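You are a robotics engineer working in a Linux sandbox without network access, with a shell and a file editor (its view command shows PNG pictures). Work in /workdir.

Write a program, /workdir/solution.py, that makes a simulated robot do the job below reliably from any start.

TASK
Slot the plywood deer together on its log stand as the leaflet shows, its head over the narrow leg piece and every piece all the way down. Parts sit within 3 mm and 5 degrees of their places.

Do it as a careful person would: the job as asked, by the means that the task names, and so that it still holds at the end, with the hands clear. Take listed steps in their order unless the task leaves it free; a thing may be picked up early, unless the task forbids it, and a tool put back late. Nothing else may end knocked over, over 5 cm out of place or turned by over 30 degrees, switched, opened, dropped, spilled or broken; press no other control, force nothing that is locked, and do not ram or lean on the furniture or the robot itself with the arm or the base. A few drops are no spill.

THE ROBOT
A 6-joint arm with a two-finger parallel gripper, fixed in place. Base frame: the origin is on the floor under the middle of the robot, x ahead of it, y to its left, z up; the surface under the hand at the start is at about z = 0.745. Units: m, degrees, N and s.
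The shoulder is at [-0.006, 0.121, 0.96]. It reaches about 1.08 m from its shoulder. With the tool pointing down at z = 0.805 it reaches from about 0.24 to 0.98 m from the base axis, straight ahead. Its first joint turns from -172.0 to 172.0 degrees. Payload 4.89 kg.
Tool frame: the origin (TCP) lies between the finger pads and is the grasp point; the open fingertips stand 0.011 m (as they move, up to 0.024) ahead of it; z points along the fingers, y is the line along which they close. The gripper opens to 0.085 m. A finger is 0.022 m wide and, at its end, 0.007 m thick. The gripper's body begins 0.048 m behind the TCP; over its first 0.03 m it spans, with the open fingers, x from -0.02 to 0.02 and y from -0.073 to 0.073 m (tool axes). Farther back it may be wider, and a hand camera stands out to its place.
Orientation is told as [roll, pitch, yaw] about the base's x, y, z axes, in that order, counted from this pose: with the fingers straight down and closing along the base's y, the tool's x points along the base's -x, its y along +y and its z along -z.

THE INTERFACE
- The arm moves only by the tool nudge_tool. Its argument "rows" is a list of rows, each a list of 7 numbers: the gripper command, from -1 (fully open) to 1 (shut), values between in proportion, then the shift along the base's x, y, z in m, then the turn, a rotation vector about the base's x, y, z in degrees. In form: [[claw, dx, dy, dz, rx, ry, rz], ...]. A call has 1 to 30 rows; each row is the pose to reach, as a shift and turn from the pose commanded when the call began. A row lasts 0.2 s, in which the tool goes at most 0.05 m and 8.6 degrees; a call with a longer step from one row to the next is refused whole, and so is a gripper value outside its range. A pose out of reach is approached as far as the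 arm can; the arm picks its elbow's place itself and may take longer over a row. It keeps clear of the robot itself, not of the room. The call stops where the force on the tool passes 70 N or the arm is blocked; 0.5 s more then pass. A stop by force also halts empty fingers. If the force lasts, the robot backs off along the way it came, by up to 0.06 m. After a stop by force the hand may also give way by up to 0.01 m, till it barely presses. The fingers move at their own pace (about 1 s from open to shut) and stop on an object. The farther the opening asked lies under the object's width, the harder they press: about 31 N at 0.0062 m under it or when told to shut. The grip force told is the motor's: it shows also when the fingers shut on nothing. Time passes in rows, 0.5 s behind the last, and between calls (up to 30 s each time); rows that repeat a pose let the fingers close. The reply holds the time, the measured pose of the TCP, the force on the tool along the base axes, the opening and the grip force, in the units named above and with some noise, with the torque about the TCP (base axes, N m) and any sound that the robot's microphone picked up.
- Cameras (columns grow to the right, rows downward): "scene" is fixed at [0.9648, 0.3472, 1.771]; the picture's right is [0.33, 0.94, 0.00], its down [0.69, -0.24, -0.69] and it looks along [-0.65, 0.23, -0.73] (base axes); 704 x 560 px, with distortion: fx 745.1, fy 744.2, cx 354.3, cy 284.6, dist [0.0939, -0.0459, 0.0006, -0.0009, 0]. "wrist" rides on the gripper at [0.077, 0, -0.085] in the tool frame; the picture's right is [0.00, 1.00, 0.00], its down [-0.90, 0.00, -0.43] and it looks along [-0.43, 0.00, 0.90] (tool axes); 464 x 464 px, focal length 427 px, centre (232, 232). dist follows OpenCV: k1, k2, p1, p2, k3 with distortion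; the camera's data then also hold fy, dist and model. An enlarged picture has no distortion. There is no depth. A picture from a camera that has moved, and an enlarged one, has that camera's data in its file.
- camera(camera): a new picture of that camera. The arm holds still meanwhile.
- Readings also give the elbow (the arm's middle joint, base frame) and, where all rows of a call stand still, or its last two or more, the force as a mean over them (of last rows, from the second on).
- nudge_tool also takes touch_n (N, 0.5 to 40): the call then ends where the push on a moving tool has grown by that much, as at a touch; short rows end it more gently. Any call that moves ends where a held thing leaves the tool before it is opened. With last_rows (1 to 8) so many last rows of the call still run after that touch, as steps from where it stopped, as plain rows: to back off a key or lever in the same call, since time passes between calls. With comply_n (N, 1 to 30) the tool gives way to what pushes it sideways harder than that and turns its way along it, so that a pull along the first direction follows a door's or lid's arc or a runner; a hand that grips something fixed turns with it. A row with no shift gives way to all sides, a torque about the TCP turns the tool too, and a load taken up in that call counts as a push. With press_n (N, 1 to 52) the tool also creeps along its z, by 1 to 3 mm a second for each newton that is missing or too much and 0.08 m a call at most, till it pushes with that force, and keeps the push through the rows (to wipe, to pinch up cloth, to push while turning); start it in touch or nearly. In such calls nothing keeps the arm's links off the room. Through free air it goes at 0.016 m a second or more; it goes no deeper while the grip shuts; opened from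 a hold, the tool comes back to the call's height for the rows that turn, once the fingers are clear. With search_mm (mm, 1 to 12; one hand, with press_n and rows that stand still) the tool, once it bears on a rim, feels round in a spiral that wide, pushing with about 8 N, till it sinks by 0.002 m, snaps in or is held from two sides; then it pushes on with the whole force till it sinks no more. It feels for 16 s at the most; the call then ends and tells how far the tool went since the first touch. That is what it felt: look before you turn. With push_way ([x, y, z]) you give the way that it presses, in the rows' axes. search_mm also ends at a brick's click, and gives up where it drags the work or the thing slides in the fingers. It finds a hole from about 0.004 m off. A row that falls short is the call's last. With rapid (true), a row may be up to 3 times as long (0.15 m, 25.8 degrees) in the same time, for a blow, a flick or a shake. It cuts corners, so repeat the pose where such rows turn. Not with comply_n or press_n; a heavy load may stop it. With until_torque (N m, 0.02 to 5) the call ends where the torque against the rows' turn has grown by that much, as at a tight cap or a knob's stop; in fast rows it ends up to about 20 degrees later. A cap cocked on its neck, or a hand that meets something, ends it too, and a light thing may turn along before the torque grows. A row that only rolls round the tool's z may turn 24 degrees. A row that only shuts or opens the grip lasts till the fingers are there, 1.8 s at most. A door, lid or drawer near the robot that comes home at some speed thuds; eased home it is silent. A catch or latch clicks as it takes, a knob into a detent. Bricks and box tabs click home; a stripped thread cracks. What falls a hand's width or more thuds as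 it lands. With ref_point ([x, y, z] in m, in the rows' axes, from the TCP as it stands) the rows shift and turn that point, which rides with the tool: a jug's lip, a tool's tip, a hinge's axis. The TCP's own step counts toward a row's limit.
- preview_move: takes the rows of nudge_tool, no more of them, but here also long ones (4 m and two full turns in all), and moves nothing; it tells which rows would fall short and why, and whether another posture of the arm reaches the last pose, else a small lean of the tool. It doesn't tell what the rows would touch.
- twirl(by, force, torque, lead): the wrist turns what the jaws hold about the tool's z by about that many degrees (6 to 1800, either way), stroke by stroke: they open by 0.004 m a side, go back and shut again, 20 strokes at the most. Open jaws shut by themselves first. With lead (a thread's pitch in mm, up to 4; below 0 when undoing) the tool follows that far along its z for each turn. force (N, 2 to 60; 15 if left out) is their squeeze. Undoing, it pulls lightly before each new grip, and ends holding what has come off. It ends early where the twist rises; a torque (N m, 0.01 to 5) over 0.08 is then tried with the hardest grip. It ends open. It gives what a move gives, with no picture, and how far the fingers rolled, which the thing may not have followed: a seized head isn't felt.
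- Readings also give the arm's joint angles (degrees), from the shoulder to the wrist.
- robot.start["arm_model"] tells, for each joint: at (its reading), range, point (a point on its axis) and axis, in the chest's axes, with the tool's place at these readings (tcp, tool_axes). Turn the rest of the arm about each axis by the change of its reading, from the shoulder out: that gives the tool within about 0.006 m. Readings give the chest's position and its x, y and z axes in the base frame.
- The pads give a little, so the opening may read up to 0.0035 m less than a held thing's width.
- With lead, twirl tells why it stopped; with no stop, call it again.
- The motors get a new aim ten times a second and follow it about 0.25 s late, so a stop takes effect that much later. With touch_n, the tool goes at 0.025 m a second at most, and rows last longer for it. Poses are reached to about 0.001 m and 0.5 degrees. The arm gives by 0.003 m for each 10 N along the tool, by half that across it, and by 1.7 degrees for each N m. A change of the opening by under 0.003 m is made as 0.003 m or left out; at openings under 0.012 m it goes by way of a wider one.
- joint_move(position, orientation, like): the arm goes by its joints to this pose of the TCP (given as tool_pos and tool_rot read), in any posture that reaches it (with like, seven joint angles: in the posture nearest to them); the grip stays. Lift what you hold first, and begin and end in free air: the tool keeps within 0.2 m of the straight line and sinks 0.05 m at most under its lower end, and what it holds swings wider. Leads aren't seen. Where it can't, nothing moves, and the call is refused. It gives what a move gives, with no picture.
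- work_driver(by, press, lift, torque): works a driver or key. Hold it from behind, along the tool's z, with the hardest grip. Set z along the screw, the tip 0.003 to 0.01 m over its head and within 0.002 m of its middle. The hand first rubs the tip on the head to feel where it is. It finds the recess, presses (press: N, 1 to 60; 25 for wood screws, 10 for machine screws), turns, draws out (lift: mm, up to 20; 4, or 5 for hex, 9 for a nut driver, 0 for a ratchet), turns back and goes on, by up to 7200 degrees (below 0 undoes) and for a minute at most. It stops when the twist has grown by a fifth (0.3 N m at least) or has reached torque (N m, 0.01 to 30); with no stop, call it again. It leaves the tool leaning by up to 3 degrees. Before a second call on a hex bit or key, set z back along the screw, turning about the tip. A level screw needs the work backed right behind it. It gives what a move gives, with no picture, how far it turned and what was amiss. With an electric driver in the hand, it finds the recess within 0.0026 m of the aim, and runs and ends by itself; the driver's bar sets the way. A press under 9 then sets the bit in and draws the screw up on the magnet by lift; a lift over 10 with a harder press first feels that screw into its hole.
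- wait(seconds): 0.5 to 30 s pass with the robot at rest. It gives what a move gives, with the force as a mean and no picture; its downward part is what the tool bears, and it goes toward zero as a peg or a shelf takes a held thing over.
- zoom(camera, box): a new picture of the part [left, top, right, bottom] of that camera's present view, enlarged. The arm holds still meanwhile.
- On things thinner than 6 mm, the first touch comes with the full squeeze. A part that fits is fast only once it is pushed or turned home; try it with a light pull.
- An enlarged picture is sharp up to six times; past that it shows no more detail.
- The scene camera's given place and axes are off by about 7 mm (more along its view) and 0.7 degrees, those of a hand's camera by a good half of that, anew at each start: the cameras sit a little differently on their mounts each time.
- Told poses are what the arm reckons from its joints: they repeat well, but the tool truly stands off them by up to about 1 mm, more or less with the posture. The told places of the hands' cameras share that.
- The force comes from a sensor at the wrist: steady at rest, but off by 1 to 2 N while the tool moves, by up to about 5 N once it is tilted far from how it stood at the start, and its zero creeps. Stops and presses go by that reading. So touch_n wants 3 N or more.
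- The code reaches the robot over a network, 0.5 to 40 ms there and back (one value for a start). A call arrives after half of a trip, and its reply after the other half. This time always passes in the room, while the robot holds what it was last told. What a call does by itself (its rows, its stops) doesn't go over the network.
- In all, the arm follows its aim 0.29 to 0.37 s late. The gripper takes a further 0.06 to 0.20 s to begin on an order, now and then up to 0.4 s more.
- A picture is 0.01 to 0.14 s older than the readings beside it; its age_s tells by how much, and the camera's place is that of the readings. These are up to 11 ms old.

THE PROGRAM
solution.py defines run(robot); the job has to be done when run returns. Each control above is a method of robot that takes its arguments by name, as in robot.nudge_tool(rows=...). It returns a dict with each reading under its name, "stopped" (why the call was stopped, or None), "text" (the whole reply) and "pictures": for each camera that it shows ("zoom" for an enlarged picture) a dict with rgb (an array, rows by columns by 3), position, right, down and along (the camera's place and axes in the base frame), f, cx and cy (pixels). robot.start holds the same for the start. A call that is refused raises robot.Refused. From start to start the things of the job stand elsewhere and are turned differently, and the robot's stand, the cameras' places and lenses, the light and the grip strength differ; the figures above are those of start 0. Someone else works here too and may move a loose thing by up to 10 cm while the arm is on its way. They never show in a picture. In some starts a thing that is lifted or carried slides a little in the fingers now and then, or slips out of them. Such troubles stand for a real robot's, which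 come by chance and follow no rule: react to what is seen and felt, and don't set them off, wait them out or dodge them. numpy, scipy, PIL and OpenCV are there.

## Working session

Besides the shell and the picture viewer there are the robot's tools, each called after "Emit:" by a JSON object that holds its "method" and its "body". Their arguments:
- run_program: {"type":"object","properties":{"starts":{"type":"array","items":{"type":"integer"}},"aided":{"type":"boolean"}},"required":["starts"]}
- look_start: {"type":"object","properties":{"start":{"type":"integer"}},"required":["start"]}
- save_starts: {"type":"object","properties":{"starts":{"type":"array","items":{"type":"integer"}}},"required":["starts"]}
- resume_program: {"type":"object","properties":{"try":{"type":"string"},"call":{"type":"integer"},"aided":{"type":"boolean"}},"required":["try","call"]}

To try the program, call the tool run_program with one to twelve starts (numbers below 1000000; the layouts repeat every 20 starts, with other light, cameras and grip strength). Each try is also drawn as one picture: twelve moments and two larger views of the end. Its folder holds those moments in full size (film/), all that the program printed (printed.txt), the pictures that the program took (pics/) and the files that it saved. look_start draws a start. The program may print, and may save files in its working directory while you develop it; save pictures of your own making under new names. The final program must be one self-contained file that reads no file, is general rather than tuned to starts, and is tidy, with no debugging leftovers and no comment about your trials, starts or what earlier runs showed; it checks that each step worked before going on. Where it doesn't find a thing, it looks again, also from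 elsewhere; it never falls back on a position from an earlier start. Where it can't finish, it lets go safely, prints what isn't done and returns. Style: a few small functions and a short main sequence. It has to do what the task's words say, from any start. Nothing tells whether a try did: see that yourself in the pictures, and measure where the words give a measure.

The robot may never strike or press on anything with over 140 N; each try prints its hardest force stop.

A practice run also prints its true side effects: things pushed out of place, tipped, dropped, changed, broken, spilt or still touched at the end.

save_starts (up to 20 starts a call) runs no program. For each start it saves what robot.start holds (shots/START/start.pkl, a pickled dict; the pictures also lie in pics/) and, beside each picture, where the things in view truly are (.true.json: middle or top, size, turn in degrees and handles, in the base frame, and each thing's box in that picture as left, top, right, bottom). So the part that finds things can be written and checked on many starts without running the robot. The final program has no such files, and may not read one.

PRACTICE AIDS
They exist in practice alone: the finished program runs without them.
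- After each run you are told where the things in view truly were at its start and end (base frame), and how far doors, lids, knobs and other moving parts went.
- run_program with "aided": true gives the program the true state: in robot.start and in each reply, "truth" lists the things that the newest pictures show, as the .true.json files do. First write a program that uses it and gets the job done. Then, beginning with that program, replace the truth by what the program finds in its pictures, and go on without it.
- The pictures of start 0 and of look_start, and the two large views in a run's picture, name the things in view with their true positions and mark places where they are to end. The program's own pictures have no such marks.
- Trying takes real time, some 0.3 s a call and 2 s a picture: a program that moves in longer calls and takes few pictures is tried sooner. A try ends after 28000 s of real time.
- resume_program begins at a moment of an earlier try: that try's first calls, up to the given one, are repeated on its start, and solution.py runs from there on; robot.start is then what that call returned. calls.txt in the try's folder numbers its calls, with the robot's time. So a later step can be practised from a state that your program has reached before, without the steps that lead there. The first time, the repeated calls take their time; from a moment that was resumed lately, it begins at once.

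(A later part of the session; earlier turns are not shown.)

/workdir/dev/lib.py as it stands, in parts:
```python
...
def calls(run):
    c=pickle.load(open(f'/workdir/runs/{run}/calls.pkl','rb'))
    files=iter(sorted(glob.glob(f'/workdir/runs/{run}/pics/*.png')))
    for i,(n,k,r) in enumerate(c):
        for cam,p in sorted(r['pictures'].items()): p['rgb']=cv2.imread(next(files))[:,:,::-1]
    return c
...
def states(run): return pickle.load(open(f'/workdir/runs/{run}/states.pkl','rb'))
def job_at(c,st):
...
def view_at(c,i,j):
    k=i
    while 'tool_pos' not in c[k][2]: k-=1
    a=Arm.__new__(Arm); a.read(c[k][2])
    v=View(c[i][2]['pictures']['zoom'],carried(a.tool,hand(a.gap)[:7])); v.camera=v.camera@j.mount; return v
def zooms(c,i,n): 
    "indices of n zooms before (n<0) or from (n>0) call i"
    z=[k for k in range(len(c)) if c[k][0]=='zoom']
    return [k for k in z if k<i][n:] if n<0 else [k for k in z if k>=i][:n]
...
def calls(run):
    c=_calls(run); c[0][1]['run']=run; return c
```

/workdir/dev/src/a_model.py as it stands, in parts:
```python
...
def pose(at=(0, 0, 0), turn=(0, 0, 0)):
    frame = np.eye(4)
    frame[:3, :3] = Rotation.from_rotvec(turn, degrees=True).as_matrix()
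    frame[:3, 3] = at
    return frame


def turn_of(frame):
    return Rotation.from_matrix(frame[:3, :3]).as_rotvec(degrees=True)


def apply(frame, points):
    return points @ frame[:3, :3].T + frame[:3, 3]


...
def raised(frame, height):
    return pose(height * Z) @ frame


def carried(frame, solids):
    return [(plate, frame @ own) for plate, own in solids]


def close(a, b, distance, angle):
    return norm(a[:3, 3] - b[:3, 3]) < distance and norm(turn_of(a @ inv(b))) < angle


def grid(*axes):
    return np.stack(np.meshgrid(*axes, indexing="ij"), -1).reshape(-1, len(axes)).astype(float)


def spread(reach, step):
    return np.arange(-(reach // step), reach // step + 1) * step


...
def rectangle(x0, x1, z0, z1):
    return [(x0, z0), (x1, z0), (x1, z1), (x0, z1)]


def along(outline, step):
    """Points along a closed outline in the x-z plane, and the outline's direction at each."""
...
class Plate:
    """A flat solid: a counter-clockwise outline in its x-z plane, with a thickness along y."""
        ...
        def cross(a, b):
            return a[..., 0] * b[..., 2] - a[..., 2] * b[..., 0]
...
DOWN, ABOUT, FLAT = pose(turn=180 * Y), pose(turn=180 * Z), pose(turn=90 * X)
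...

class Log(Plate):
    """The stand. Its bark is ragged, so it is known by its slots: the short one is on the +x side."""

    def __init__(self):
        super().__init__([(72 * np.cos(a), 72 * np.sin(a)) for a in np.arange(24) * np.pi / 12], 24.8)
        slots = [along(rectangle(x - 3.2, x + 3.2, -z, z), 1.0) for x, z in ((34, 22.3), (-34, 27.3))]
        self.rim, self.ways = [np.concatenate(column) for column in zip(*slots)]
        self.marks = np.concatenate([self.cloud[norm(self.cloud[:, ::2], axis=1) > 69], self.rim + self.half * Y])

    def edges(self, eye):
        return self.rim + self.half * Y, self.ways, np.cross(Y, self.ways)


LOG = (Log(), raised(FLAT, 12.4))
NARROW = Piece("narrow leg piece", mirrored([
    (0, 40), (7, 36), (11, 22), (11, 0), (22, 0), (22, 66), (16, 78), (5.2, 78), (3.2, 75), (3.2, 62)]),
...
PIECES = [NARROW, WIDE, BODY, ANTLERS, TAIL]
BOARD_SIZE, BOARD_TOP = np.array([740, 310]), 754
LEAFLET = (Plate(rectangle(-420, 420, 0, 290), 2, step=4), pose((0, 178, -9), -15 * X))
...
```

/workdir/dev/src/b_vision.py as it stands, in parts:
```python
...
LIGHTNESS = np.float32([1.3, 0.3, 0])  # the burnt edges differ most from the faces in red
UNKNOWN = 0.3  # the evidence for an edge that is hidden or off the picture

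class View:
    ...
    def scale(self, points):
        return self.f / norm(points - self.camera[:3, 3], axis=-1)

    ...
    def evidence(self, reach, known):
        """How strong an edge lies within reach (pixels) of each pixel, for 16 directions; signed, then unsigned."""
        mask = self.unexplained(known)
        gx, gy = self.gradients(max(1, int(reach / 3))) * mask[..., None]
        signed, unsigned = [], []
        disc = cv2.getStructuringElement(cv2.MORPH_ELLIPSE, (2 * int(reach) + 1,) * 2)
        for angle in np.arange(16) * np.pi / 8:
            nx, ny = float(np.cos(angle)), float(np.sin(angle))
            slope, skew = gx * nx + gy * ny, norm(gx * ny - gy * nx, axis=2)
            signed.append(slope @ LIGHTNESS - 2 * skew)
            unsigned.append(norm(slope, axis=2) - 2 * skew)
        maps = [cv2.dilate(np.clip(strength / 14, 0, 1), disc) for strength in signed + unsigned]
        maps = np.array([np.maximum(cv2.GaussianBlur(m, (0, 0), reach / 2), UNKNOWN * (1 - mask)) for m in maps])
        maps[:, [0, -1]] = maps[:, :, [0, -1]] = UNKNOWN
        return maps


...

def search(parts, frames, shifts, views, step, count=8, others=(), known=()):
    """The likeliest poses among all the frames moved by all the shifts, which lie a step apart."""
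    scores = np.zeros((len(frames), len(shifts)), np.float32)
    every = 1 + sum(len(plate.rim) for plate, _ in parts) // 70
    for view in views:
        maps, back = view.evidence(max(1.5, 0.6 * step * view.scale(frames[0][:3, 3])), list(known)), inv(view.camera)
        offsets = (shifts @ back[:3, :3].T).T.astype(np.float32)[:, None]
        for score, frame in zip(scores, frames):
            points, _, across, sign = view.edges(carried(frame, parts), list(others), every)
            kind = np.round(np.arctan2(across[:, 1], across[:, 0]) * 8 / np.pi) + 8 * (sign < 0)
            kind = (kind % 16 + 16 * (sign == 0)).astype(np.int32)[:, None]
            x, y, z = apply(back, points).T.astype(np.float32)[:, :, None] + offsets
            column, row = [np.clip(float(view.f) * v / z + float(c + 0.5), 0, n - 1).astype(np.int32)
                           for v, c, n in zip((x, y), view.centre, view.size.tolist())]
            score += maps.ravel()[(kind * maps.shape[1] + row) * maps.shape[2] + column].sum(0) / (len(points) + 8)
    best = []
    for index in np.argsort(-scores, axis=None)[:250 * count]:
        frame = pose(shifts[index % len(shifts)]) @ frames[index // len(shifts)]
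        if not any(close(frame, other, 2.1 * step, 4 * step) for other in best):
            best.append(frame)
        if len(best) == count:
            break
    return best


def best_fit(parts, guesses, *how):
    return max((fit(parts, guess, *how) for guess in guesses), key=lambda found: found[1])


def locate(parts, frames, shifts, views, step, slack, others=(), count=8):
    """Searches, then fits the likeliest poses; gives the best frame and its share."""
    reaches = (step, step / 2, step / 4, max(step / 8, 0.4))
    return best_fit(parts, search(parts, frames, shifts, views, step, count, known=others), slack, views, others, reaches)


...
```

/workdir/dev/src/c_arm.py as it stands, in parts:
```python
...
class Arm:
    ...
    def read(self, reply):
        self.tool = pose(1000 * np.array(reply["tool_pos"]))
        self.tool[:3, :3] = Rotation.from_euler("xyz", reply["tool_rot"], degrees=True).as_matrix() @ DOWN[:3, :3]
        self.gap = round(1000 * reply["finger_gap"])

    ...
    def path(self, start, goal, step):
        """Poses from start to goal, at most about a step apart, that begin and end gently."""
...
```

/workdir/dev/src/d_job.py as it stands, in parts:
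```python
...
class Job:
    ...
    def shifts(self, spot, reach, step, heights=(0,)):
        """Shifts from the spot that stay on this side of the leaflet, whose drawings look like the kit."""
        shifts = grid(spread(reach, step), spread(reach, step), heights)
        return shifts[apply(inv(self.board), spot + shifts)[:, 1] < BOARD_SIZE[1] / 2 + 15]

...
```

```bash
cd /workdir/dev; python - <<'E'
p='src/a_model.py'; s=open(p).read()
a=s.index('class Log(Plate)'); b=s.index('NARROW = ')
s=s[:a]+'''class Slab(Plate):
    """A solid that lies flat and is known by outlines on its top, which are lighter outside than inside."""

    def __init__(self, outline, thick, drawn, step):
        super().__init__(outline, thick, step)
        self.rim, self.ways = [np.concatenate(column) for column in zip(*(along(line, step) for line in drawn))]
        ring = along(outline, 3 * step)[0]
        self.marks = np.concatenate([self.rim + self.half * Y, *(ring + y * Y for y in np.linspace(-1, 1, 5) * self.half)])

    def edges(self, eye):
        return self.rim + self.half * Y, self.ways, np.cross(Y, self.ways)


BOARD_SIZE, BOARD_TOP = np.array([740, 310]), 754
BOARD_RIM = rectangle(-370, 370, -155, 155)
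BOARD = (Slab(BOARD_RIM, 6, [BOARD_RIM], 2), raised(FLAT, -6))
LABEL = (Plate(rectangle(-50, 50, -12, 12), 1, step=2), pose((0, -132, -3)) @ FLAT)
LEAFLET = (Plate(rectangle(-420, 420, 0, 290), 2, step=4), pose((0, 178, -9), -15 * X))

# The stand's bark is ragged, so it is known by its slots: the short one is on the +x side.
BARK = [(72 * np.cos(angle), 72 * np.sin(angle)) for angle in np.arange(24) * np.pi / 12]
SLOTS = [rectangle(30.8, 37.2, -22.3, 22.3), rectangle(-37.2, -30.8, -27.3, 27.3)]
LOG = (Slab(BARK, 24.8, SLOTS, 1), raised(FLAT, 12.4))

'''+s[b:s.index('BOARD_SIZE, BOARD_TOP')]
open(p,'w').write(s)
p='src/b_vision.py'; s=open(p).read()
s=s.replace("UNKNOWN = 0.3","UNKNOWN = 0.2").replace("np.clip(strength / 14, 0, 1)","np.clip((strength - 5) / 30, 0, 1)")
a=s.index('def search'); b=s.index('def best_fit')
s=s[:a]+'''def support(view, parts, frames, shifts, step, others, known):
    """How well the picture bears out each frame moved by each shift; edges that overlap in it count once."""
    cell, every = step * view.scale(frames[0][:3, 3]), 1 + sum(len(plate.rim) for plate, _ in parts) // 70
    maps, back = view.evidence(max(1.5, 0.6 * cell), list(known)) - UNKNOWN, inv(view.camera)
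    offsets, scores = (shifts @ back[:3, :3].T).T.astype(np.float32)[:, None], []
    for frame in frames:
        points, pixels, across, sign = view.edges(carried(frame, parts), list(others), every)
        way = np.round(np.arctan2(across[:, 1], across[:, 0]) * 8 / np.pi) + 8 * (sign < 0)
        kind = (way % 16 + 16 * (sign == 0)).astype(np.int32)[:, None]
        x, y, z = apply(back, points).T.astype(np.float32)[:, :, None] + offsets
        column, row = [np.clip(float(view.f) * v / z + float(c + 0.5), 0, n - 1).astype(np.int32)
                       for v, c, n in zip((x, y), view.centre, view.size.tolist())]
        _, group, sizes = np.unique(pixels // cell @ (1e4, 4) + way % 8 // 2, return_inverse=True, return_counts=True)
        scores.append(np.float32(1 / sizes[group]) @ maps.ravel()[(kind * maps.shape[1] + row) * maps.shape[2] + column])
    return np.array(scores)


def search(parts, frames, shifts, views, step, count=8, others=(), known=()):
    """The likeliest poses among all the frames moved by all the shifts, which lie a step apart."""
    scores, best = sum(support(view, parts, frames, shifts, step, others, known) for view in views), []
    for index in np.argsort(-scores, axis=None)[:250 * count]:
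        frame = pose(shifts[index % len(shifts)]) @ frames[index // len(shifts)]
        if not any(close(frame, other, 2.1 * step, 4 * step) for other in best):
            best.append(frame)
        if len(best) == count:
            break
    return best


'''+s[b:]
open(p,'w').write(s)
E
tail -n 22 src/a_model.py | head -5; cat > /tmp/b.py <<'E'
exec(open('/workdir/dev/lib.py').read())
import os
for d in sorted(glob.glob('/workdir/runs/026_*'))+['024_start55','024_start44','024_start41','025_start49','025_start56']:
    run=os.path.basename(d); c=calls(run); st=states(run)[0]; j=job_at(c,st); s=j.stand; t=time.time()
    V=[view_at(c,k,j) for k in zooms(c,st[0],-2)]
    frames=[j.board@pose(turn=yaw*Z) for yaw in (-2,0,2)]
    b,sh=locate([BOARD],frames,grid(spread(60,6),spread(36,6),[0]),V,6,(5,5,0.1,0.01,0.01,1),carried(j.stand,[LOG]),3)
    print((j.board[:2,3]-s[:2,3]+(0,35)).round(0),'->',(b[:2,3]-s[:2,3]+(0,35)).round(0),round(turn_of(b)[2],1),round(sh,2),round(time.time()-t,1))
E
python /tmp/b.py
```

```text
    pinches=[(0, 45, 0, 44), (0, 60, 0, 44), (0, 32, 0, 44)])
WIDE = Piece("wide leg piece", mirrored([
    (0, 40), (9, 36), (16, 22), (16, 0), (27, 0), (27, 30), (29, 56), (26, 69), (17, 78), (5.2, 78), (3.2, 75),
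    (3.2, 62)]),
    seat=(-34, 0, 12), lap=14, holder=62, grips=[(0, 35), (18, 45), (-18, 45)],
[5. 0.] -> [-1.  3.] 0.3 0.72 0.7
[ 5. 10.] -> [-2. -0.] -0.8 0.55 0.6
[ 19. -10.] -> [-1.  1.] -0.4 0.78 0.5
[ 16. -10.] -> [-1. -0.] 0.3 0.37 0.5
[5. 4.] -> [-2. 45.] -0.6 0.39 0.6
[4. 1.] -> [-1. -2.] -1.3 0.65 0.6
[ 5. -1.] -> [-2.  3.] -0.6 0.56 0.5
[ 24. -10.] -> [-1.  2.] -0.2 0.77 0.5
[-35.   5.] -> [-1.  4.] 0.2 0.66 0.6
[15.  6.] -> [-2.  3.] 0.9 0.34 0.5
[41.  0.] -> [-1.  3.] 0.2 0.68 0.6
[-15.  -5.] -> [-75.   3.] -0.1 0.32 0.6
[-26.  -5.] -> [-1.  2.] -0.1 0.76 0.5
[-10. -19.] -> [-1.  3.] 0.2 0.74 0.6
[16.  0.] -> [-2.  4.] 1.2 0.33 0.5
```

```bash
cd /workdir; ls; ls dev dev/src; cat dev/build.sh; cat dev/src/a_model.py
```

```text
__pycache__
dev
pics
runs
shots
solution.py
start0
dev:
aided1.py
base.py
build.sh
calls.py
drops.py
harness.py
lib.py
rect.py
shapes.py
shapes0.py
shapes1.pkl
short.py
src
stats.py
t1.py
t2.py
t3.py
t4.py
t5.py
t6.py
t7.py
t8.py
vis.py

dev/src:
a_model.py
b_vision.py
c_arm.py
d_job.py
#!/bin/bash
cd /workdir/dev; cat src/*.py > ../solution.py
for f in "$@"; do cat $f.py >> ../solution.py; done
python -m py_compile ../solution.py && wc -l ../solution.py
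"""Slots the plywood deer together on its log stand.

Things are found by laying models of their edges on the camera pictures. Each piece is picked up,
measured in the hand over its slot, lowered by touch, let go and measured again.
Lengths are in mm, angles in degrees, poses are 4x4 frames, and a solid is a (plate, frame) pair.
"""
from contextlib import suppress
from functools import lru_cache
from itertools import product
from statistics import harmonic_mean

import cv2
import numpy as np
from numpy.linalg import inv, norm
from scipy.ndimage import map_coordinates
from scipy.spatial import KDTree
from scipy.spatial.transform import Rotation

X, Y, Z = np.eye(3)


class Trouble(Exception):
    """A step did not work."""


class Lost(Exception):
    """A thing is nowhere to be found."""


# ---------------------------------------------------------------- geometry

def pose(at=(0, 0, 0), turn=(0, 0, 0)):
    frame = np.eye(4)
    frame[:3, :3] = Rotation.from_rotvec(turn, degrees=True).as_matrix()
    frame[:3, 3] = at
    return frame


def turn_of(frame):
    return Rotation.from_matrix(frame[:3, :3]).as_rotvec(degrees=True)


def apply(frame, points):
    return points @ frame[:3, :3].T + frame[:3, 3]


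def unit(v):
    return v / np.maximum(norm(v, axis=-1, keepdims=True), 1e-9)


def raised(frame, height):
    return pose(height * Z) @ frame


def carried(frame, solids):
    return [(plate, frame @ own) for plate, own in solids]


def close(a, b, distance, angle):
    return norm(a[:3, 3] - b[:3, 3]) < distance and norm(turn_of(a @ inv(b))) < angle


def grid(*axes):
    return np.stack(np.meshgrid(*axes, indexing="ij"), -1).reshape(-1, len(axes)).astype(float)


def spread(reach, step):
    return np.arange(-(reach // step), reach // step + 1) * step


def mirrored(half):
    return half + [(-x, z) for x, z in reversed(half) if x]


def rectangle(x0, x1, z0, z1):
    return [(x0, z0), (x1, z0), (x1, z1), (x0, z1)]


def along(outline, step):
    """Points along a closed outline in the x-z plane, and the outline's direction at each."""
    points, ways = [], []
    corners = np.insert(np.array(outline, float), 1, 0, axis=1)
    for a, b in zip(corners, np.roll(corners, -1, 0)):
        count = int(norm(b - a) / step + 0.5)
        points += [a + (b - a) * (k + 0.5) / count for k in range(count)]
        ways += [unit(b - a)] * count
    return np.array(points), np.array(ways)


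class Plate:
    """A flat solid: a counter-clockwise outline in its x-z plane, with a thickness along y."""

    def __init__(self, outline, thick=6.0, step=1.0):
        self.half = thick / 2
        self.corners = np.insert(np.array(outline, float), 1, 0, axis=1)
        self.sides = np.roll(self.corners, -1, 0) - self.corners
        self.rim, self.ways = along(outline, step)
        self.hull = np.concatenate([self.corners + y * Y for y in (-self.half, self.half)])
        self.low, self.high = self.hull.min(0), self.hull.max(0)
        self.middle = (self.low + self.high) / 2
        across, _, up = [np.arange(a, b, 5 * step) for a, b in zip(self.low + (1.3, 0, 1.9), self.high)]
        face = grid(across, [0], up)
        face, ring = face[self.hides(face, 1e6 * Y)], np.concatenate([self.rim[::3], self.corners])
        layers = np.linspace(-self.half, self.half, int(thick / 7) + 2)
        self.cloud = np.concatenate([face + self.half * Y, face - self.half * Y, *(ring + y * Y for y in layers)])
        self.marks, self.blot = self.cloud, 3.5 * step  # it shows no edges farther than blot from these points

    def edges(self, eye):
        """Points on the edges turned to the eye, their directions, and which way is lighter (0: unknown)."""
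        out = np.cross(Y, self.ways)
        side_seen = np.sum(out * (eye - self.rim), 1) > 0
        found = []
        for s in (-1, 1):
            face_seen = s * eye[1] > self.half + 0.05 * norm(eye)
            lighter = (-out if face_seen else s * Y) * side_seen[:, None]
            keep = side_seen | face_seen
            points = self.rim + 0.02 * out + s * self.half * Y
            found.append((points[keep], self.ways[keep], lighter[keep]))
        out = unit(np.cross(Y, self.sides))
        side_seen = np.sum(out * (eye - self.corners), 1) > 0
        keep = side_seen != np.roll(side_seen, 1)
        bulge = unit(out + np.roll(out, 1, 0))[keep]
        for y in np.linspace(-0.7, 0.7, 6) * self.half:
            found.append((self.corners[keep] + 0.02 * bulge + y * Y, np.tile(Y, (len(bulge), 1)), bulge))
        return [np.concatenate(column) for column in zip(*found)]

    def hides(self, points, eye):
        """Whether the plate lies between each point and the eye."""
        def cross(a, b):
            return a[..., 0] * b[..., 2] - a[..., 2] * b[..., 0]
        ray = eye - points + 1e-7
        slab = (np.array([[-1], [1]]) * (self.half - 0.005) - points[:, 1]) / ray[:, 1]
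        enter, leave = np.clip(np.sort(slab, 0), 0, 1)[:, :, None]
        gap, slant = self.corners - points[:, None], cross(ray[:, None], self.sides) + 1e-12
        t, s = cross(gap, self.sides) / slant, cross(gap, ray[:, None]) / slant
        ahead = (s >= 0) & (s < 1) & (t > enter)
        return (leave > enter)[:, 0] & ((ahead.sum(1) % 2 == 1) | (ahead & (t < leave)).any(1))


def box(x0, x1, y0, y1, z0, z1):
    return Plate(rectangle(x0, x1, z0, z1), abs(y1 - y0)), pose((y0 + y1) / 2 * Y)


def cloud_of(solids):
    return np.concatenate([apply(frame, plate.cloud) for plate, frame in solids])


def lowest(solids):
    return min(apply(frame, plate.hull)[:, 2].min() for plate, frame in solids)


def clashes(solids, points, margin):
    """Whether any of the points lies in the box round one of the solids."""
    for plate, frame in solids:
        local = apply(inv(frame), points)
        if np.all((local > plate.low - margin) & (local < plate.high + margin), 1).any():
            return True
    return False


# ---------------------------------------------------------------- the hand and the kit

DOWN, ABOUT, FLAT = pose(turn=180 * Y), pose(turn=180 * Z), pose(turn=90 * X)
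PAD, FULL_OPENING = 11, 85


def fingertip(gap):
    """How far the fingertips stand ahead of the tool's origin at this opening."""
    return 24.2 - (gap / 2 - 4) ** 2 / 112


@lru_cache(None)
def hand(gap):
    """The hand as boxes in the tool frame; the first six are the fingers."""
    tip, g, solids = fingertip(gap), gap / 2, []
    for s in (-1, 1):
        solids += [box(-PAD, PAD, s * g, s * (g + 7), tip - 38, tip),
                   box(-7, 7, s * (g + 7), s * (g + 13), tip - 42, tip - 5),
                   box(-14, 14, s * g, s * (g + 32), tip - 58, tip - 40)]
    return solids + [box(-19, 19, -73, 73, -92, tip - 55), box(-38, 38, -40, 40, -150, -92),
                     box(60, 95, -15, 15, -115, -80), box(35, 70, -15, 15, -125, -100),
                     box(-56, 0, -20, 20, -115, -72), box(-50, 45, -45, 45, -300, -150)]


def face_grips(x, z):
    """Grips on the two faces, from above, as (tool in the piece's frame, width held)."""
    leans = (0, -12, 12, -24, 24, -45, 45, -70, 70, -100, 100, -130, 130, -160, 160, 180)
    return [(pose((x, 0, z), lean * Y) @ DOWN @ pose(-fingertip(6) * Z), 6) for lean in leans]


def edge_grips(x, z, slant, width):
    """Grips across the edges, for a piece that lies on a face; the pads reach nearly to its underside."""
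    grips = []
    for lean, side in product((45, 35, 55, 0), (1, -1)):
        tool = pose(turn=slant * Y) @ pose(turn=side * (lean - 90) * X) @ DOWN @ pose(turn=90 * Z)
        corner = np.array([x, -2.2 * side, z])
        uphill = np.sign(round(side * tool[1, 0], 3)) * tool[:3, 0]
        tool[:3, 3] = corner + PAD * uphill - fingertip(width) * tool[:3, 2]
        grips.append((tool, width))
    return grips


class Piece(Plate):
    """A piece, with its seat in the stand's frame, how far its slots overlap there, and its holder's length."""

    def __init__(self, name, outline, seat, lap, holder, grips, pinches):
        super().__init__(outline)
        self.name, self.lap, self.size = name, lap, norm(self.high - self.low)
        self.marks, self.blot = np.concatenate([self.rim + self.half * Y, self.rim - self.half * Y]), 1.5
        self.crosswise = bool(self.middle[0] == 0)
        self.seats = [pose(seat, yaw * Z) for yaw in ((90, -90) if self.crosswise else (0,))]
        self.holder = Plate(rectangle(-holder / 2, holder / 2, 0, 10), 23)
        grips = [g for at in grips for g in face_grips(*at)] + [g for at in pinches for g in edge_grips(*at)]
        self.grips = [(tool @ flip, width) for tool, width in grips for flip in (np.eye(4), ABOUT)]


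class Slab(Plate):
    """A solid that lies flat and is known by outlines on its top, which are lighter outside than inside."""

    def __init__(self, outline, thick, drawn, step):
        super().__init__(outline, thick, step)
        self.rim, self.ways = [np.concatenate(column) for column in zip(*(along(line, step) for line in drawn))]
        ring = along(outline, 3 * step)[0]
        self.marks = np.concatenate([self.rim + self.half * Y, *(ring + y * Y for y in np.linspace(-1, 1, 5) * self.half)])

    def edges(self, eye):
        return self.rim + self.half * Y, self.ways, np.cross(Y, self.ways)


BOARD_SIZE, BOARD_TOP = np.array([740, 310]), 754
BOARD_RIM = rectangle(-370, 370, -155, 155)
BOARD = (Slab(BOARD_RIM, 6, [BOARD_RIM], 2), raised(FLAT, -6))
LABEL = (Plate(rectangle(-50, 50, -12, 12), 1, step=2), pose((0, -132, -3)) @ FLAT)
LEAFLET = (Plate(rectangle(-420, 420, 0, 290), 2, step=4), pose((0, 178, -9), -15 * X))

# The stand's bark is ragged, so it is known by its slots: the short one is on the +x side.
BARK = [(72 * np.cos(angle), 72 * np.sin(angle)) for angle in np.arange(24) * np.pi / 12]
SLOTS = [rectangle(30.8, 37.2, -22.3, 22.3), rectangle(-37.2, -30.8, -27.3, 27.3)]
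LOG = (Slab(BARK, 24.8, SLOTS, 1), raised(FLAT, 12.4))

NARROW = Piece("narrow leg piece", mirrored([
    (0, 40), (7, 36), (11, 22), (11, 0), (22, 0), (22, 66), (16, 78), (5.2, 78), (3.2, 75), (3.2, 62)]),
    seat=(34, 0, 12), lap=14, holder=52, grips=[(0, 35), (14, 45), (-14, 45)],
    pinches=[(0, 45, 0, 44), (0, 60, 0, 44), (0, 32, 0, 44)])
WIDE = Piece("wide leg piece", mirrored([
    (0, 40), (9, 36), (16, 22), (16, 0), (27, 0), (27, 30), (29, 56), (26, 69), (17, 78), (5.2, 78), (3.2, 75),
    (3.2, 62)]),
    seat=(-34, 0, 12), lap=14, holder=62, grips=[(0, 35), (18, 45), (-18, 45)],
    pinches=[(0, 55, 0, 58), (0, 24, 0, 54)])
BODY = Piece("body", [
    (-54, 0), (-39.2, 0), (-37.2, 3), (-37.2, 16), (-30.8, 16), (-30.8, 3), (-28.8, 0), (28.8, 0), (30.8, 3),
    (30.8, 16), (37.2, 16), (37.2, 3), (39.2, 0), (44, 0), (55, 7), (62, 22), (68, 48), (90, 51), (94, 55.5),
    (92, 60), (72, 73), (66, 75), (61.7, 75), (60.2, 72.7), (60.2, 63), (53.8, 63), (53.8, 72.7), (52.3, 75),
    (48, 75), (44, 68), (42, 44), (36, 34), (26, 32), (-47.3, 32), (-48.8, 29.7), (-48.8, 22), (-55.2, 22),
    (-55.2, 29.7), (-56.7, 32), (-60, 32), (-65, 24), (-64, 10)],
    seat=(0, 0, 58), lap=32, holder=79, grips=[(12, 14), (-15, 14), (55, 40)],
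    pinches=[(68.6, 57.6, 4.8, 51), (12, 16, 90, 32), (-15, 16, 90, 32)])
ANTLERS = Piece("antlers", mirrored([
    (3.2, 10), (3.2, 2.3), (4.7, 0), (12, 0), (14, 12), (26, 13), (34, 22), (23, 23), (14, 20), (17, 31), (27, 35),
    (36, 44), (33, 48), (24, 41), (28, 58), (23, 60), (17, 43), (13, 53), (8, 51), (11, 37), (6, 25), (0, 24)]),
    seat=(57, 0, 111), lap=22, holder=41, grips=[(0, 24.5), (20, 22), (-20, 22)],
    pinches=[(0, 44, 0, 72), (0, 22, 0, 68)])
TAIL = Piece("tail", mirrored([(3.2, 9), (3.2, 2.3), (4.7, 0), (10, 0), (13, 12), (12, 23), (7, 33), (0, 39)]),
             seat=(-52, 0, 71), lap=19, holder=31, grips=[(0, 21.5)], pinches=[(0, 17.5, 0, 25.5), (0, 12, 0, 26)])
PIECES = [NARROW, WIDE, BODY, ANTLERS, TAIL]
```

```bash
cd /workdir; cat dev/src/b_vision.py
```

```text
# ---------------------------------------------------------------- seeing

LIGHTNESS = np.float32([1.3, 0.3, 0])  # the burnt edges differ most from the faces in red
UNKNOWN = 0.2  # the evidence for an edge that is hidden or off the picture


class View:
    """A picture, its camera, and the solids of the robot that may stand in the way."""

    def __init__(self, picture, blocks=()):
        self.rgb = picture["rgb"].astype(np.float32)
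        self.size = np.array(self.rgb.shape[1::-1])
        self.f, self.centre = picture["f"], np.array([picture["cx"], picture["cy"]]) - 0.5
        self.camera = pose(1000 * np.array(picture["position"]))
        axes = np.stack([picture["right"], picture["down"], picture["along"]], 1)
        self.camera[:3, :3] = Rotation.from_matrix(axes).as_matrix()
        self.blocks, self.slopes = list(blocks), {}

    def project(self, points, camera=None):
        local = apply(inv(self.camera if camera is None else camera), points)
        return self.centre + self.f * local[..., :2] / np.maximum(local[..., 2:], 1)

    def scale(self, points):
        return self.f / norm(points - self.camera[:3, 3], axis=-1)

    def gradients(self, blur):
        if blur not in self.slopes:
            soft = cv2.GaussianBlur(self.rgb, (0, 0), blur)
            self.slopes[blur] = np.array([cv2.Sobel(soft, -1, *way, scale=blur / 8) for way in ((1, 0), (0, 1))])
        return self.slopes[blur]

    def edges(self, parts, others, every=1):
        """The parts' unhidden edge points, their pixels, the way across the edge and its expected sign."""
        eye, found = self.camera[:3, 3], []
        for plate, frame in parts:
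            points, ways, lighter = [column[::every] for column in plate.edges(apply(inv(frame), eye))]
            found.append((apply(frame, points), ways @ frame[:3, :3].T, lighter @ frame[:3, :3].T))
        points, ways, lighter = [np.concatenate(column) for column in zip(*found)]
        keep = np.abs(np.sum(ways * unit(eye - points), 1)) < 0.985
        for plate, frame in parts + others:
            keep[keep] = ~plate.hides(apply(inv(frame), points[keep]), apply(inv(frame), eye))
        points, pixels = points[keep], self.project(points[keep])
        across = unit(self.project(points + ways[keep]) - pixels)[:, ::-1] * (1, -1)
        return points, pixels, across, np.sign(np.sum((self.project(points + lighter[keep]) - pixels) * across, 1))

    def trace(self, parts, others, reach):
        """Pairs each visible model point with the best picture edge within reach across it."""
        points, pixels, across, sign = self.edges(parts, others + self.blocks)
        inside = np.all((pixels > 4) & (pixels < self.size - 5), 1)
        points, pixels, across, sign = points[inside], pixels[inside], across[inside], sign[inside, None]
        if not len(points):
            return points, pixels, across, inside[inside]
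        span = max(reach * np.median(self.scale(points)), 2.5)
        steps = np.linspace(-span, span, 41)
        lines = (pixels[:, None] + steps[:, None] * across[:, None]).astype(np.float32)
        gx, gy = [cv2.remap(g, lines, None, cv2.INTER_CUBIC) for g in self.gradients(max(1, int(span / 10)))]
        nx, ny = across.T[:, :, None, None]
        slope, skew = gx * nx + gy * ny, norm(gx * ny - gy * nx, axis=2)
        strength = np.where(sign == 0, norm(slope, axis=2), sign * (slope @ LIGHTNESS))
        before, here, after = strength[:, :-2], strength[:, 1:-1], strength[:, 2:]
        peak = (here >= before) & (here > after) & (here > np.maximum(4, 2 * skew[:, 1:-1]))
        merit = peak * np.sqrt(np.abs(here)) * (1 - 0.6 * np.abs(steps[1:-1]) / span)
        shift = steps[1:-1] + span / 40 * (before - after) / np.minimum(before - 2 * here + after, -1e-6)
        shift = shift[np.arange(len(points)), merit.argmax(1)]
        return points, pixels + shift[:, None] * across, across, peak.any(1)

    def unexplained(self, known):
        """1 at each pixel, but 0 where the known solids may show edges."""
        mask = np.ones(self.rgb.shape[:2], np.float32)
        for plate, frame in known:
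            points = apply(frame, plate.marks)
            pixels, radii = np.clip(self.project(points), -999, 9999), plate.blot * self.scale(points) + 1
            for pixel, radius in zip(np.rint(pixels).astype(int).tolist(), np.rint(radii).astype(int).tolist()):
                cv2.circle(mask, pixel, radius, 0, -1)
        return mask

    def strays(self, known, points, radius):
        """How dense the sharp edges that belong to none of the known solids are round each point."""
        sharp = np.clip(norm(self.gradients(1), axis=0).max(2) / 10 - 1, 0, 1) * self.unexplained(known + self.blocks)
        mass = cv2.GaussianBlur(sharp, (0, 0), radius * np.median(self.scale(points)), borderType=cv2.BORDER_CONSTANT)
        return map_coordinates(mass, self.project(points).T[::-1], order=1)

    def evidence(self, reach, known):
        """How strong an edge lies within reach (pixels) of each pixel, for 16 directions; signed, then unsigned."""
        mask = self.unexplained(known)
        gx, gy = self.gradients(max(1, int(reach / 3))) * mask[..., None]
        signed, unsigned = [], []
        disc = cv2.getStructuringElement(cv2.MORPH_ELLIPSE, (2 * int(reach) + 1,) * 2)
        for angle in np.arange(16) * np.pi / 8:
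            nx, ny = float(np.cos(angle)), float(np.sin(angle))
            slope, skew = gx * nx + gy * ny, norm(gx * ny - gy * nx, axis=2)
            signed.append(slope @ LIGHTNESS - 2 * skew)
            unsigned.append(norm(slope, axis=2) - 2 * skew)
        maps = [cv2.dilate(np.clip((strength - 5) / 30, 0, 1), disc) for strength in signed + unsigned]
        maps = np.array([np.maximum(cv2.GaussianBlur(m, (0, 0), reach / 2), UNKNOWN * (1 - mask)) for m in maps])
        maps[:, [0, -1]] = maps[:, :, [0, -1]] = UNKNOWN
        return maps


def fit(parts, frame, slack, views, others=(), reaches=(3, 1.5, 0.8, 0.4), mount_slack=()):
    """Moves a rigid group of solids until its edges lie on the pictures' edges.

    slack is how far it may be off along and about its own axes; with mount_slack the cameras move too.
    Gives the frame and the share of its edges that the pictures bear out; of three or more, the worst is left out.
    """
    slack, told = np.array([*slack, *mount_slack], float), [view.camera for view in views]
    state = np.zeros(len(slack))

    def cameras(x):
        return [camera @ pose(x[6:9], x[9:]) for camera in told] if mount_slack else told

    def errors(x):
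        moved = frame @ pose(x[:3], x[3:6]) @ inv(now)
        return [(np.sum((view.project(apply(moved, points), camera) - pixels) * across, 1) / view.scale(points))[seen]
                for view, camera, (points, pixels, across, seen) in zip(views, cameras(x), traces)]

    for reach in reaches:
        now = frame @ pose(state[:3], state[3:6])
        traces = [view.trace(carried(now, parts), list(others), reach) for view in views]
        error = np.concatenate(errors(state))
        jacobian = np.stack([np.concatenate(errors(state + d)) - error for d in 1e-3 * np.eye(len(state))], 1) / 1e-3
        for width in (0.6, 0.4, 0.3, 0.2, 0.2):
            weighted = jacobian.T / ((width * reach) ** 2 + error ** 2) / 6
            step = np.linalg.solve(weighted @ jacobian + np.diag(slack ** -2), weighted @ error + state / slack ** 2)
            state, error = state - step, error - jacobian @ step
        for view, camera in zip(views, cameras(state)):
            view.camera = camera
    shares = []
    for view, error, (points, *_) in zip(views, errors(state), traces):
        tolerance = max(0.8 * reaches[-1], 0.8 / view.scale(now[:3, 3]))
        shares.append((np.sum(np.abs(error) < tolerance) + 0.1) / max(len(points), 40))
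    return frame @ pose(state[:3], state[3:6]), harmonic_mean(sorted(shares)[len(views) > 2:])


def support(view, parts, frames, shifts, step, others, known):
    """How well the picture bears out each frame moved by each shift; edges that overlap in it count once."""
    cell, every = step * view.scale(frames[0][:3, 3]), 1 + sum(len(plate.rim) for plate, _ in parts) // 70
    maps, back = view.evidence(max(1.5, 0.6 * cell), list(known)) - UNKNOWN, inv(view.camera)
    offsets, scores = (shifts @ back[:3, :3].T).T.astype(np.float32)[:, None], []
    for frame in frames:
        points, pixels, across, sign = view.edges(carried(frame, parts), list(others), every)
        way = np.round(np.arctan2(across[:, 1], across[:, 0]) * 8 / np.pi) + 8 * (sign < 0)
        kind = (way % 16 + 16 * (sign == 0)).astype(np.int32)[:, None]
        x, y, z = apply(back, points).T.astype(np.float32)[:, :, None] + offsets
        column, row = [np.clip(float(view.f) * v / z + float(c + 0.5), 0, n - 1).astype(np.int32)
                       for v, c, n in zip((x, y), view.centre, view.size.tolist())]
        _, group, sizes = np.unique(pixels // cell @ (1e4, 4) + way % 8 // 2, return_inverse=True, return_counts=True)
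        scores.append(np.float32(1 / sizes[group]) @ maps.ravel()[(kind * maps.shape[1] + row) * maps.shape[2] + column])
    return np.array(scores)


def search(parts, frames, shifts, views, step, count=8, others=(), known=()):
    """The likeliest poses among all the frames moved by all the shifts, which lie a step apart."""
    scores, best = sum(support(view, parts, frames, shifts, step, others, known) for view in views), []
    for index in np.argsort(-scores, axis=None)[:250 * count]:
        frame = pose(shifts[index % len(shifts)]) @ frames[index // len(shifts)]
        if not any(close(frame, other, 2.1 * step, 4 * step) for other in best):
            best.append(frame)
        if len(best) == count:
            break
    return best


def best_fit(parts, guesses, *how):
    return max((fit(parts, guess, *how) for guess in guesses), key=lambda found: found[1])


def locate(parts, frames, shifts, views, step, slack, others=(), count=8):
    """Searches, then fits the likeliest poses; gives the best frame and its share."""
    reaches = (step, step / 2, step / 4, max(step / 8, 0.4))
    return best_fit(parts, search(parts, frames, shifts, views, step, count, known=others), slack, views, others, reaches)


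def find_board(view, middle):
    """The frame of the cool-coloured board on the warm table, y pointing away from the robot, and its warmest spot."""
    soft, cell = cv2.GaussianBlur(view.rgb, (0, 0), 1.5), 5
    warmth = np.clip((soft[..., 0] - soft[..., 2]) / (soft.sum(2) + 30), -0.05, 0.15)
    axis = spread(1300, cell)
    ground, best = grid(axis, axis, [0]), (-np.inf,)
    for yaw in range(0, 180, 3):
        frame = pose((*middle[:2], BOARD_TOP), yaw * Z)
        pixels = view.project(apply(frame, ground)).reshape(len(axis), -1, 2).astype(np.float32)
        plan = cv2.remap(np.dstack([warmth, np.ones_like(warmth)]), pixels, None, cv2.INTER_LINEAR)
        inner, outer = [cv2.boxFilter(plan, -1, (BOARD_SIZE[::-1] + rim) // cell, normalize=False) for rim in (0, 60)]
        contrast = (outer - inner)[..., 0] / ((outer - inner)[..., 1] + 600) - inner[..., 0] / (inner[..., 1] + 1)
        contrast[inner[..., 1] < 0.7 * BOARD_SIZE.prod() / cell ** 2] = -1
        if contrast.max() > best[0]:
            spot = ground[contrast.argmax()]
            blobs = cv2.blur(plan[..., 0], (22, 22)).ravel() - np.any(np.abs(ground - spot)[:, :2] > BOARD_SIZE / 2 - 65, 1)
            best = contrast.max(), frame @ pose(spot), apply(frame, ground[blobs.argmax()])
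    contrast, board, blob = best
    if contrast < 0.03:
        raise Trouble("the kit's board is not in sight")
    return board if board[:3, 1] @ (board[:3, 3] - middle) > 0 else board @ ABOUT, blob
```

```bash
cd /workdir; cat dev/src/c_arm.py
```

```text
# ---------------------------------------------------------------- the arm

class Arm:
    UPPER, FORE, SIDEWAYS, WRIST, HAND = 425, 392, 134, 100, 242

    def __init__(self, robot):
        self.robot, self.claw, self.holding = robot, -1.0, 0
        self.shoulder = 1000 * np.add(robot.start["chest position"], robot.start["arm_model"]["point"][0])
        self.read(robot.start)
        self.commanded = self.tool

    def read(self, reply):
        self.tool = pose(1000 * np.array(reply["tool_pos"]))
        self.tool[:3, :3] = Rotation.from_euler("xyz", reply["tool_rot"], degrees=True).as_matrix() @ DOWN[:3, :3]
        self.gap = round(1000 * reply["finger_gap"])

    def bearing(self, point):
        return np.degrees(np.arctan2(*(point - self.shoulder)[1::-1]))

    def wrist_joints(self, tool):
        """Where the wrist's joints would stand, or None if the pose is too far, too near or too twisted."""
        centre = apply(tool, -self.HAND * Z) - self.shoulder
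        pan = np.arctan2(centre[1], centre[0]) - np.arcsin(min(self.SIDEWAYS / norm(centre[:2]), 1))
        axis = np.array([-np.sin(pan), np.cos(pan), 0])
        out = unit(np.cross(tool[:3, 2], axis))
        joints = np.array([centre - self.WRIST * out, centre - self.WRIST * out - self.SIDEWAYS * axis])
        span = norm(joints[1])
        if not 300 < span < self.UPPER + self.FORE - 5 or tool[:3, 0] @ out > 0.965 or tool[2, 2] > -0.5:
            return None
        rise = np.arcsin(joints[1, 2] / span) + np.arccos((self.UPPER ** 2 + span ** 2 - self.FORE ** 2) / (2 * self.UPPER * span))
        return joints + self.shoulder if np.degrees(rise) < 100 else None

    def coordinates(self, tool):
        """Radius, bearing, height, lean and spin: straight lines in these keep the joints in range."""
        bearing = self.bearing(tool[:3, 3])
        lean = unit(np.cross(tool[:3, 2], Z)) * np.degrees(np.arccos(min(-tool[2, 2], 1)))
        spin = (turn_of(pose(turn=-lean) @ tool @ DOWN)[2] - bearing + 192) % 360 + bearing - 192
        return np.array([norm((tool[:3, 3] - self.shoulder)[:2]), bearing, tool[2, 3], *lean, spin])

    def path(self, start, goal, step):
        """Poses from start to goal, at most about a step apart, that begin and end gently."""
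        a, b = self.coordinates(start), self.coordinates(goal)
        length = norm((b - a)[:3] * (1, np.radians(max(a[0], b[0])), 1))
        angle = norm((b - a)[3:6]) + abs(b[6] - a[6])
        count = int(1.6 * max(length / step, angle / min(step / 2, 7.5))) + 1
        frames = []
        for share in (1 - np.cos(np.pi * np.arange(1, count + 1) / count)) / 2:
            radius, bearing, height, *lean, spin = a + share * (b - a)
            at = apply(pose((*self.shoulder[:2], height), bearing * Z), radius * X)
            frames.append(pose(at, lean) @ pose(turn=spin * Z) @ DOWN)
        return frames

    def send(self, frames, **options):
        """Runs one call; gives why it was stopped, if it was."""
        rows = [[self.claw, *(f - self.commanded)[:3, 3] / 1000, *turn_of(f @ inv(self.commanded))] for f in frames]
        reply = self.robot.nudge_tool(rows=np.array(rows).tolist(), **options)
        self.read(reply)
        # The tool lands a little off each aim, so the reckoning follows its readings only in part.
        error = inv(frames[-1]) @ self.tool
        self.commanded = frames[-1] @ pose(0.3 * error[:3, 3], 0.3 * turn_of(error))
        if reply["stopped"] or "out of reach" in reply["text"]:
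            self.commanded = self.tool
        if self.holding and (self.gap < self.holding - 3.5 or "left the tool" in reply["text"]):
            self.holding = 0
            raise Trouble("it slipped out of the fingers")
        return reply["stopped"]

    def move(self, goal, step=40):
        frames = self.path(self.commanded, goal, step) + [goal]
        while frames:
            stretch, frames = frames[:21], frames[21:]
            if self.send(stretch) or not close(self.tool, stretch[-1], 6, 3):
                raise Trouble("the arm did not arrive")

    def unfold(self):
        """Takes the hand out to where it can turn without meeting the robot."""
        outward = (self.tool[:3, 3] - self.shoulder) * (1, 1, 0)
        self.move(pose(unit(outward) * max(0, 500 - norm(outward))) @ self.tool)

    def feel(self, goal):
        """Goes slowly to the goal, past chamfers that give way, until something bears the tool."""
        for _ in range(8):
            before, frames = self.tool, self.path(self.commanded, goal, 4)[:29]
            self.send(frames + frames[-1:], touch_n=6)
            if close(self.tool, goal, 2, 2) or close(self.tool, before, 0.5, 2):
                return

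    def jaws(self, opening):
        self.claw, self.holding = 1 - 2 * min(opening / FULL_OPENING, 1), 0
        self.send([self.commanded] * 6)
```

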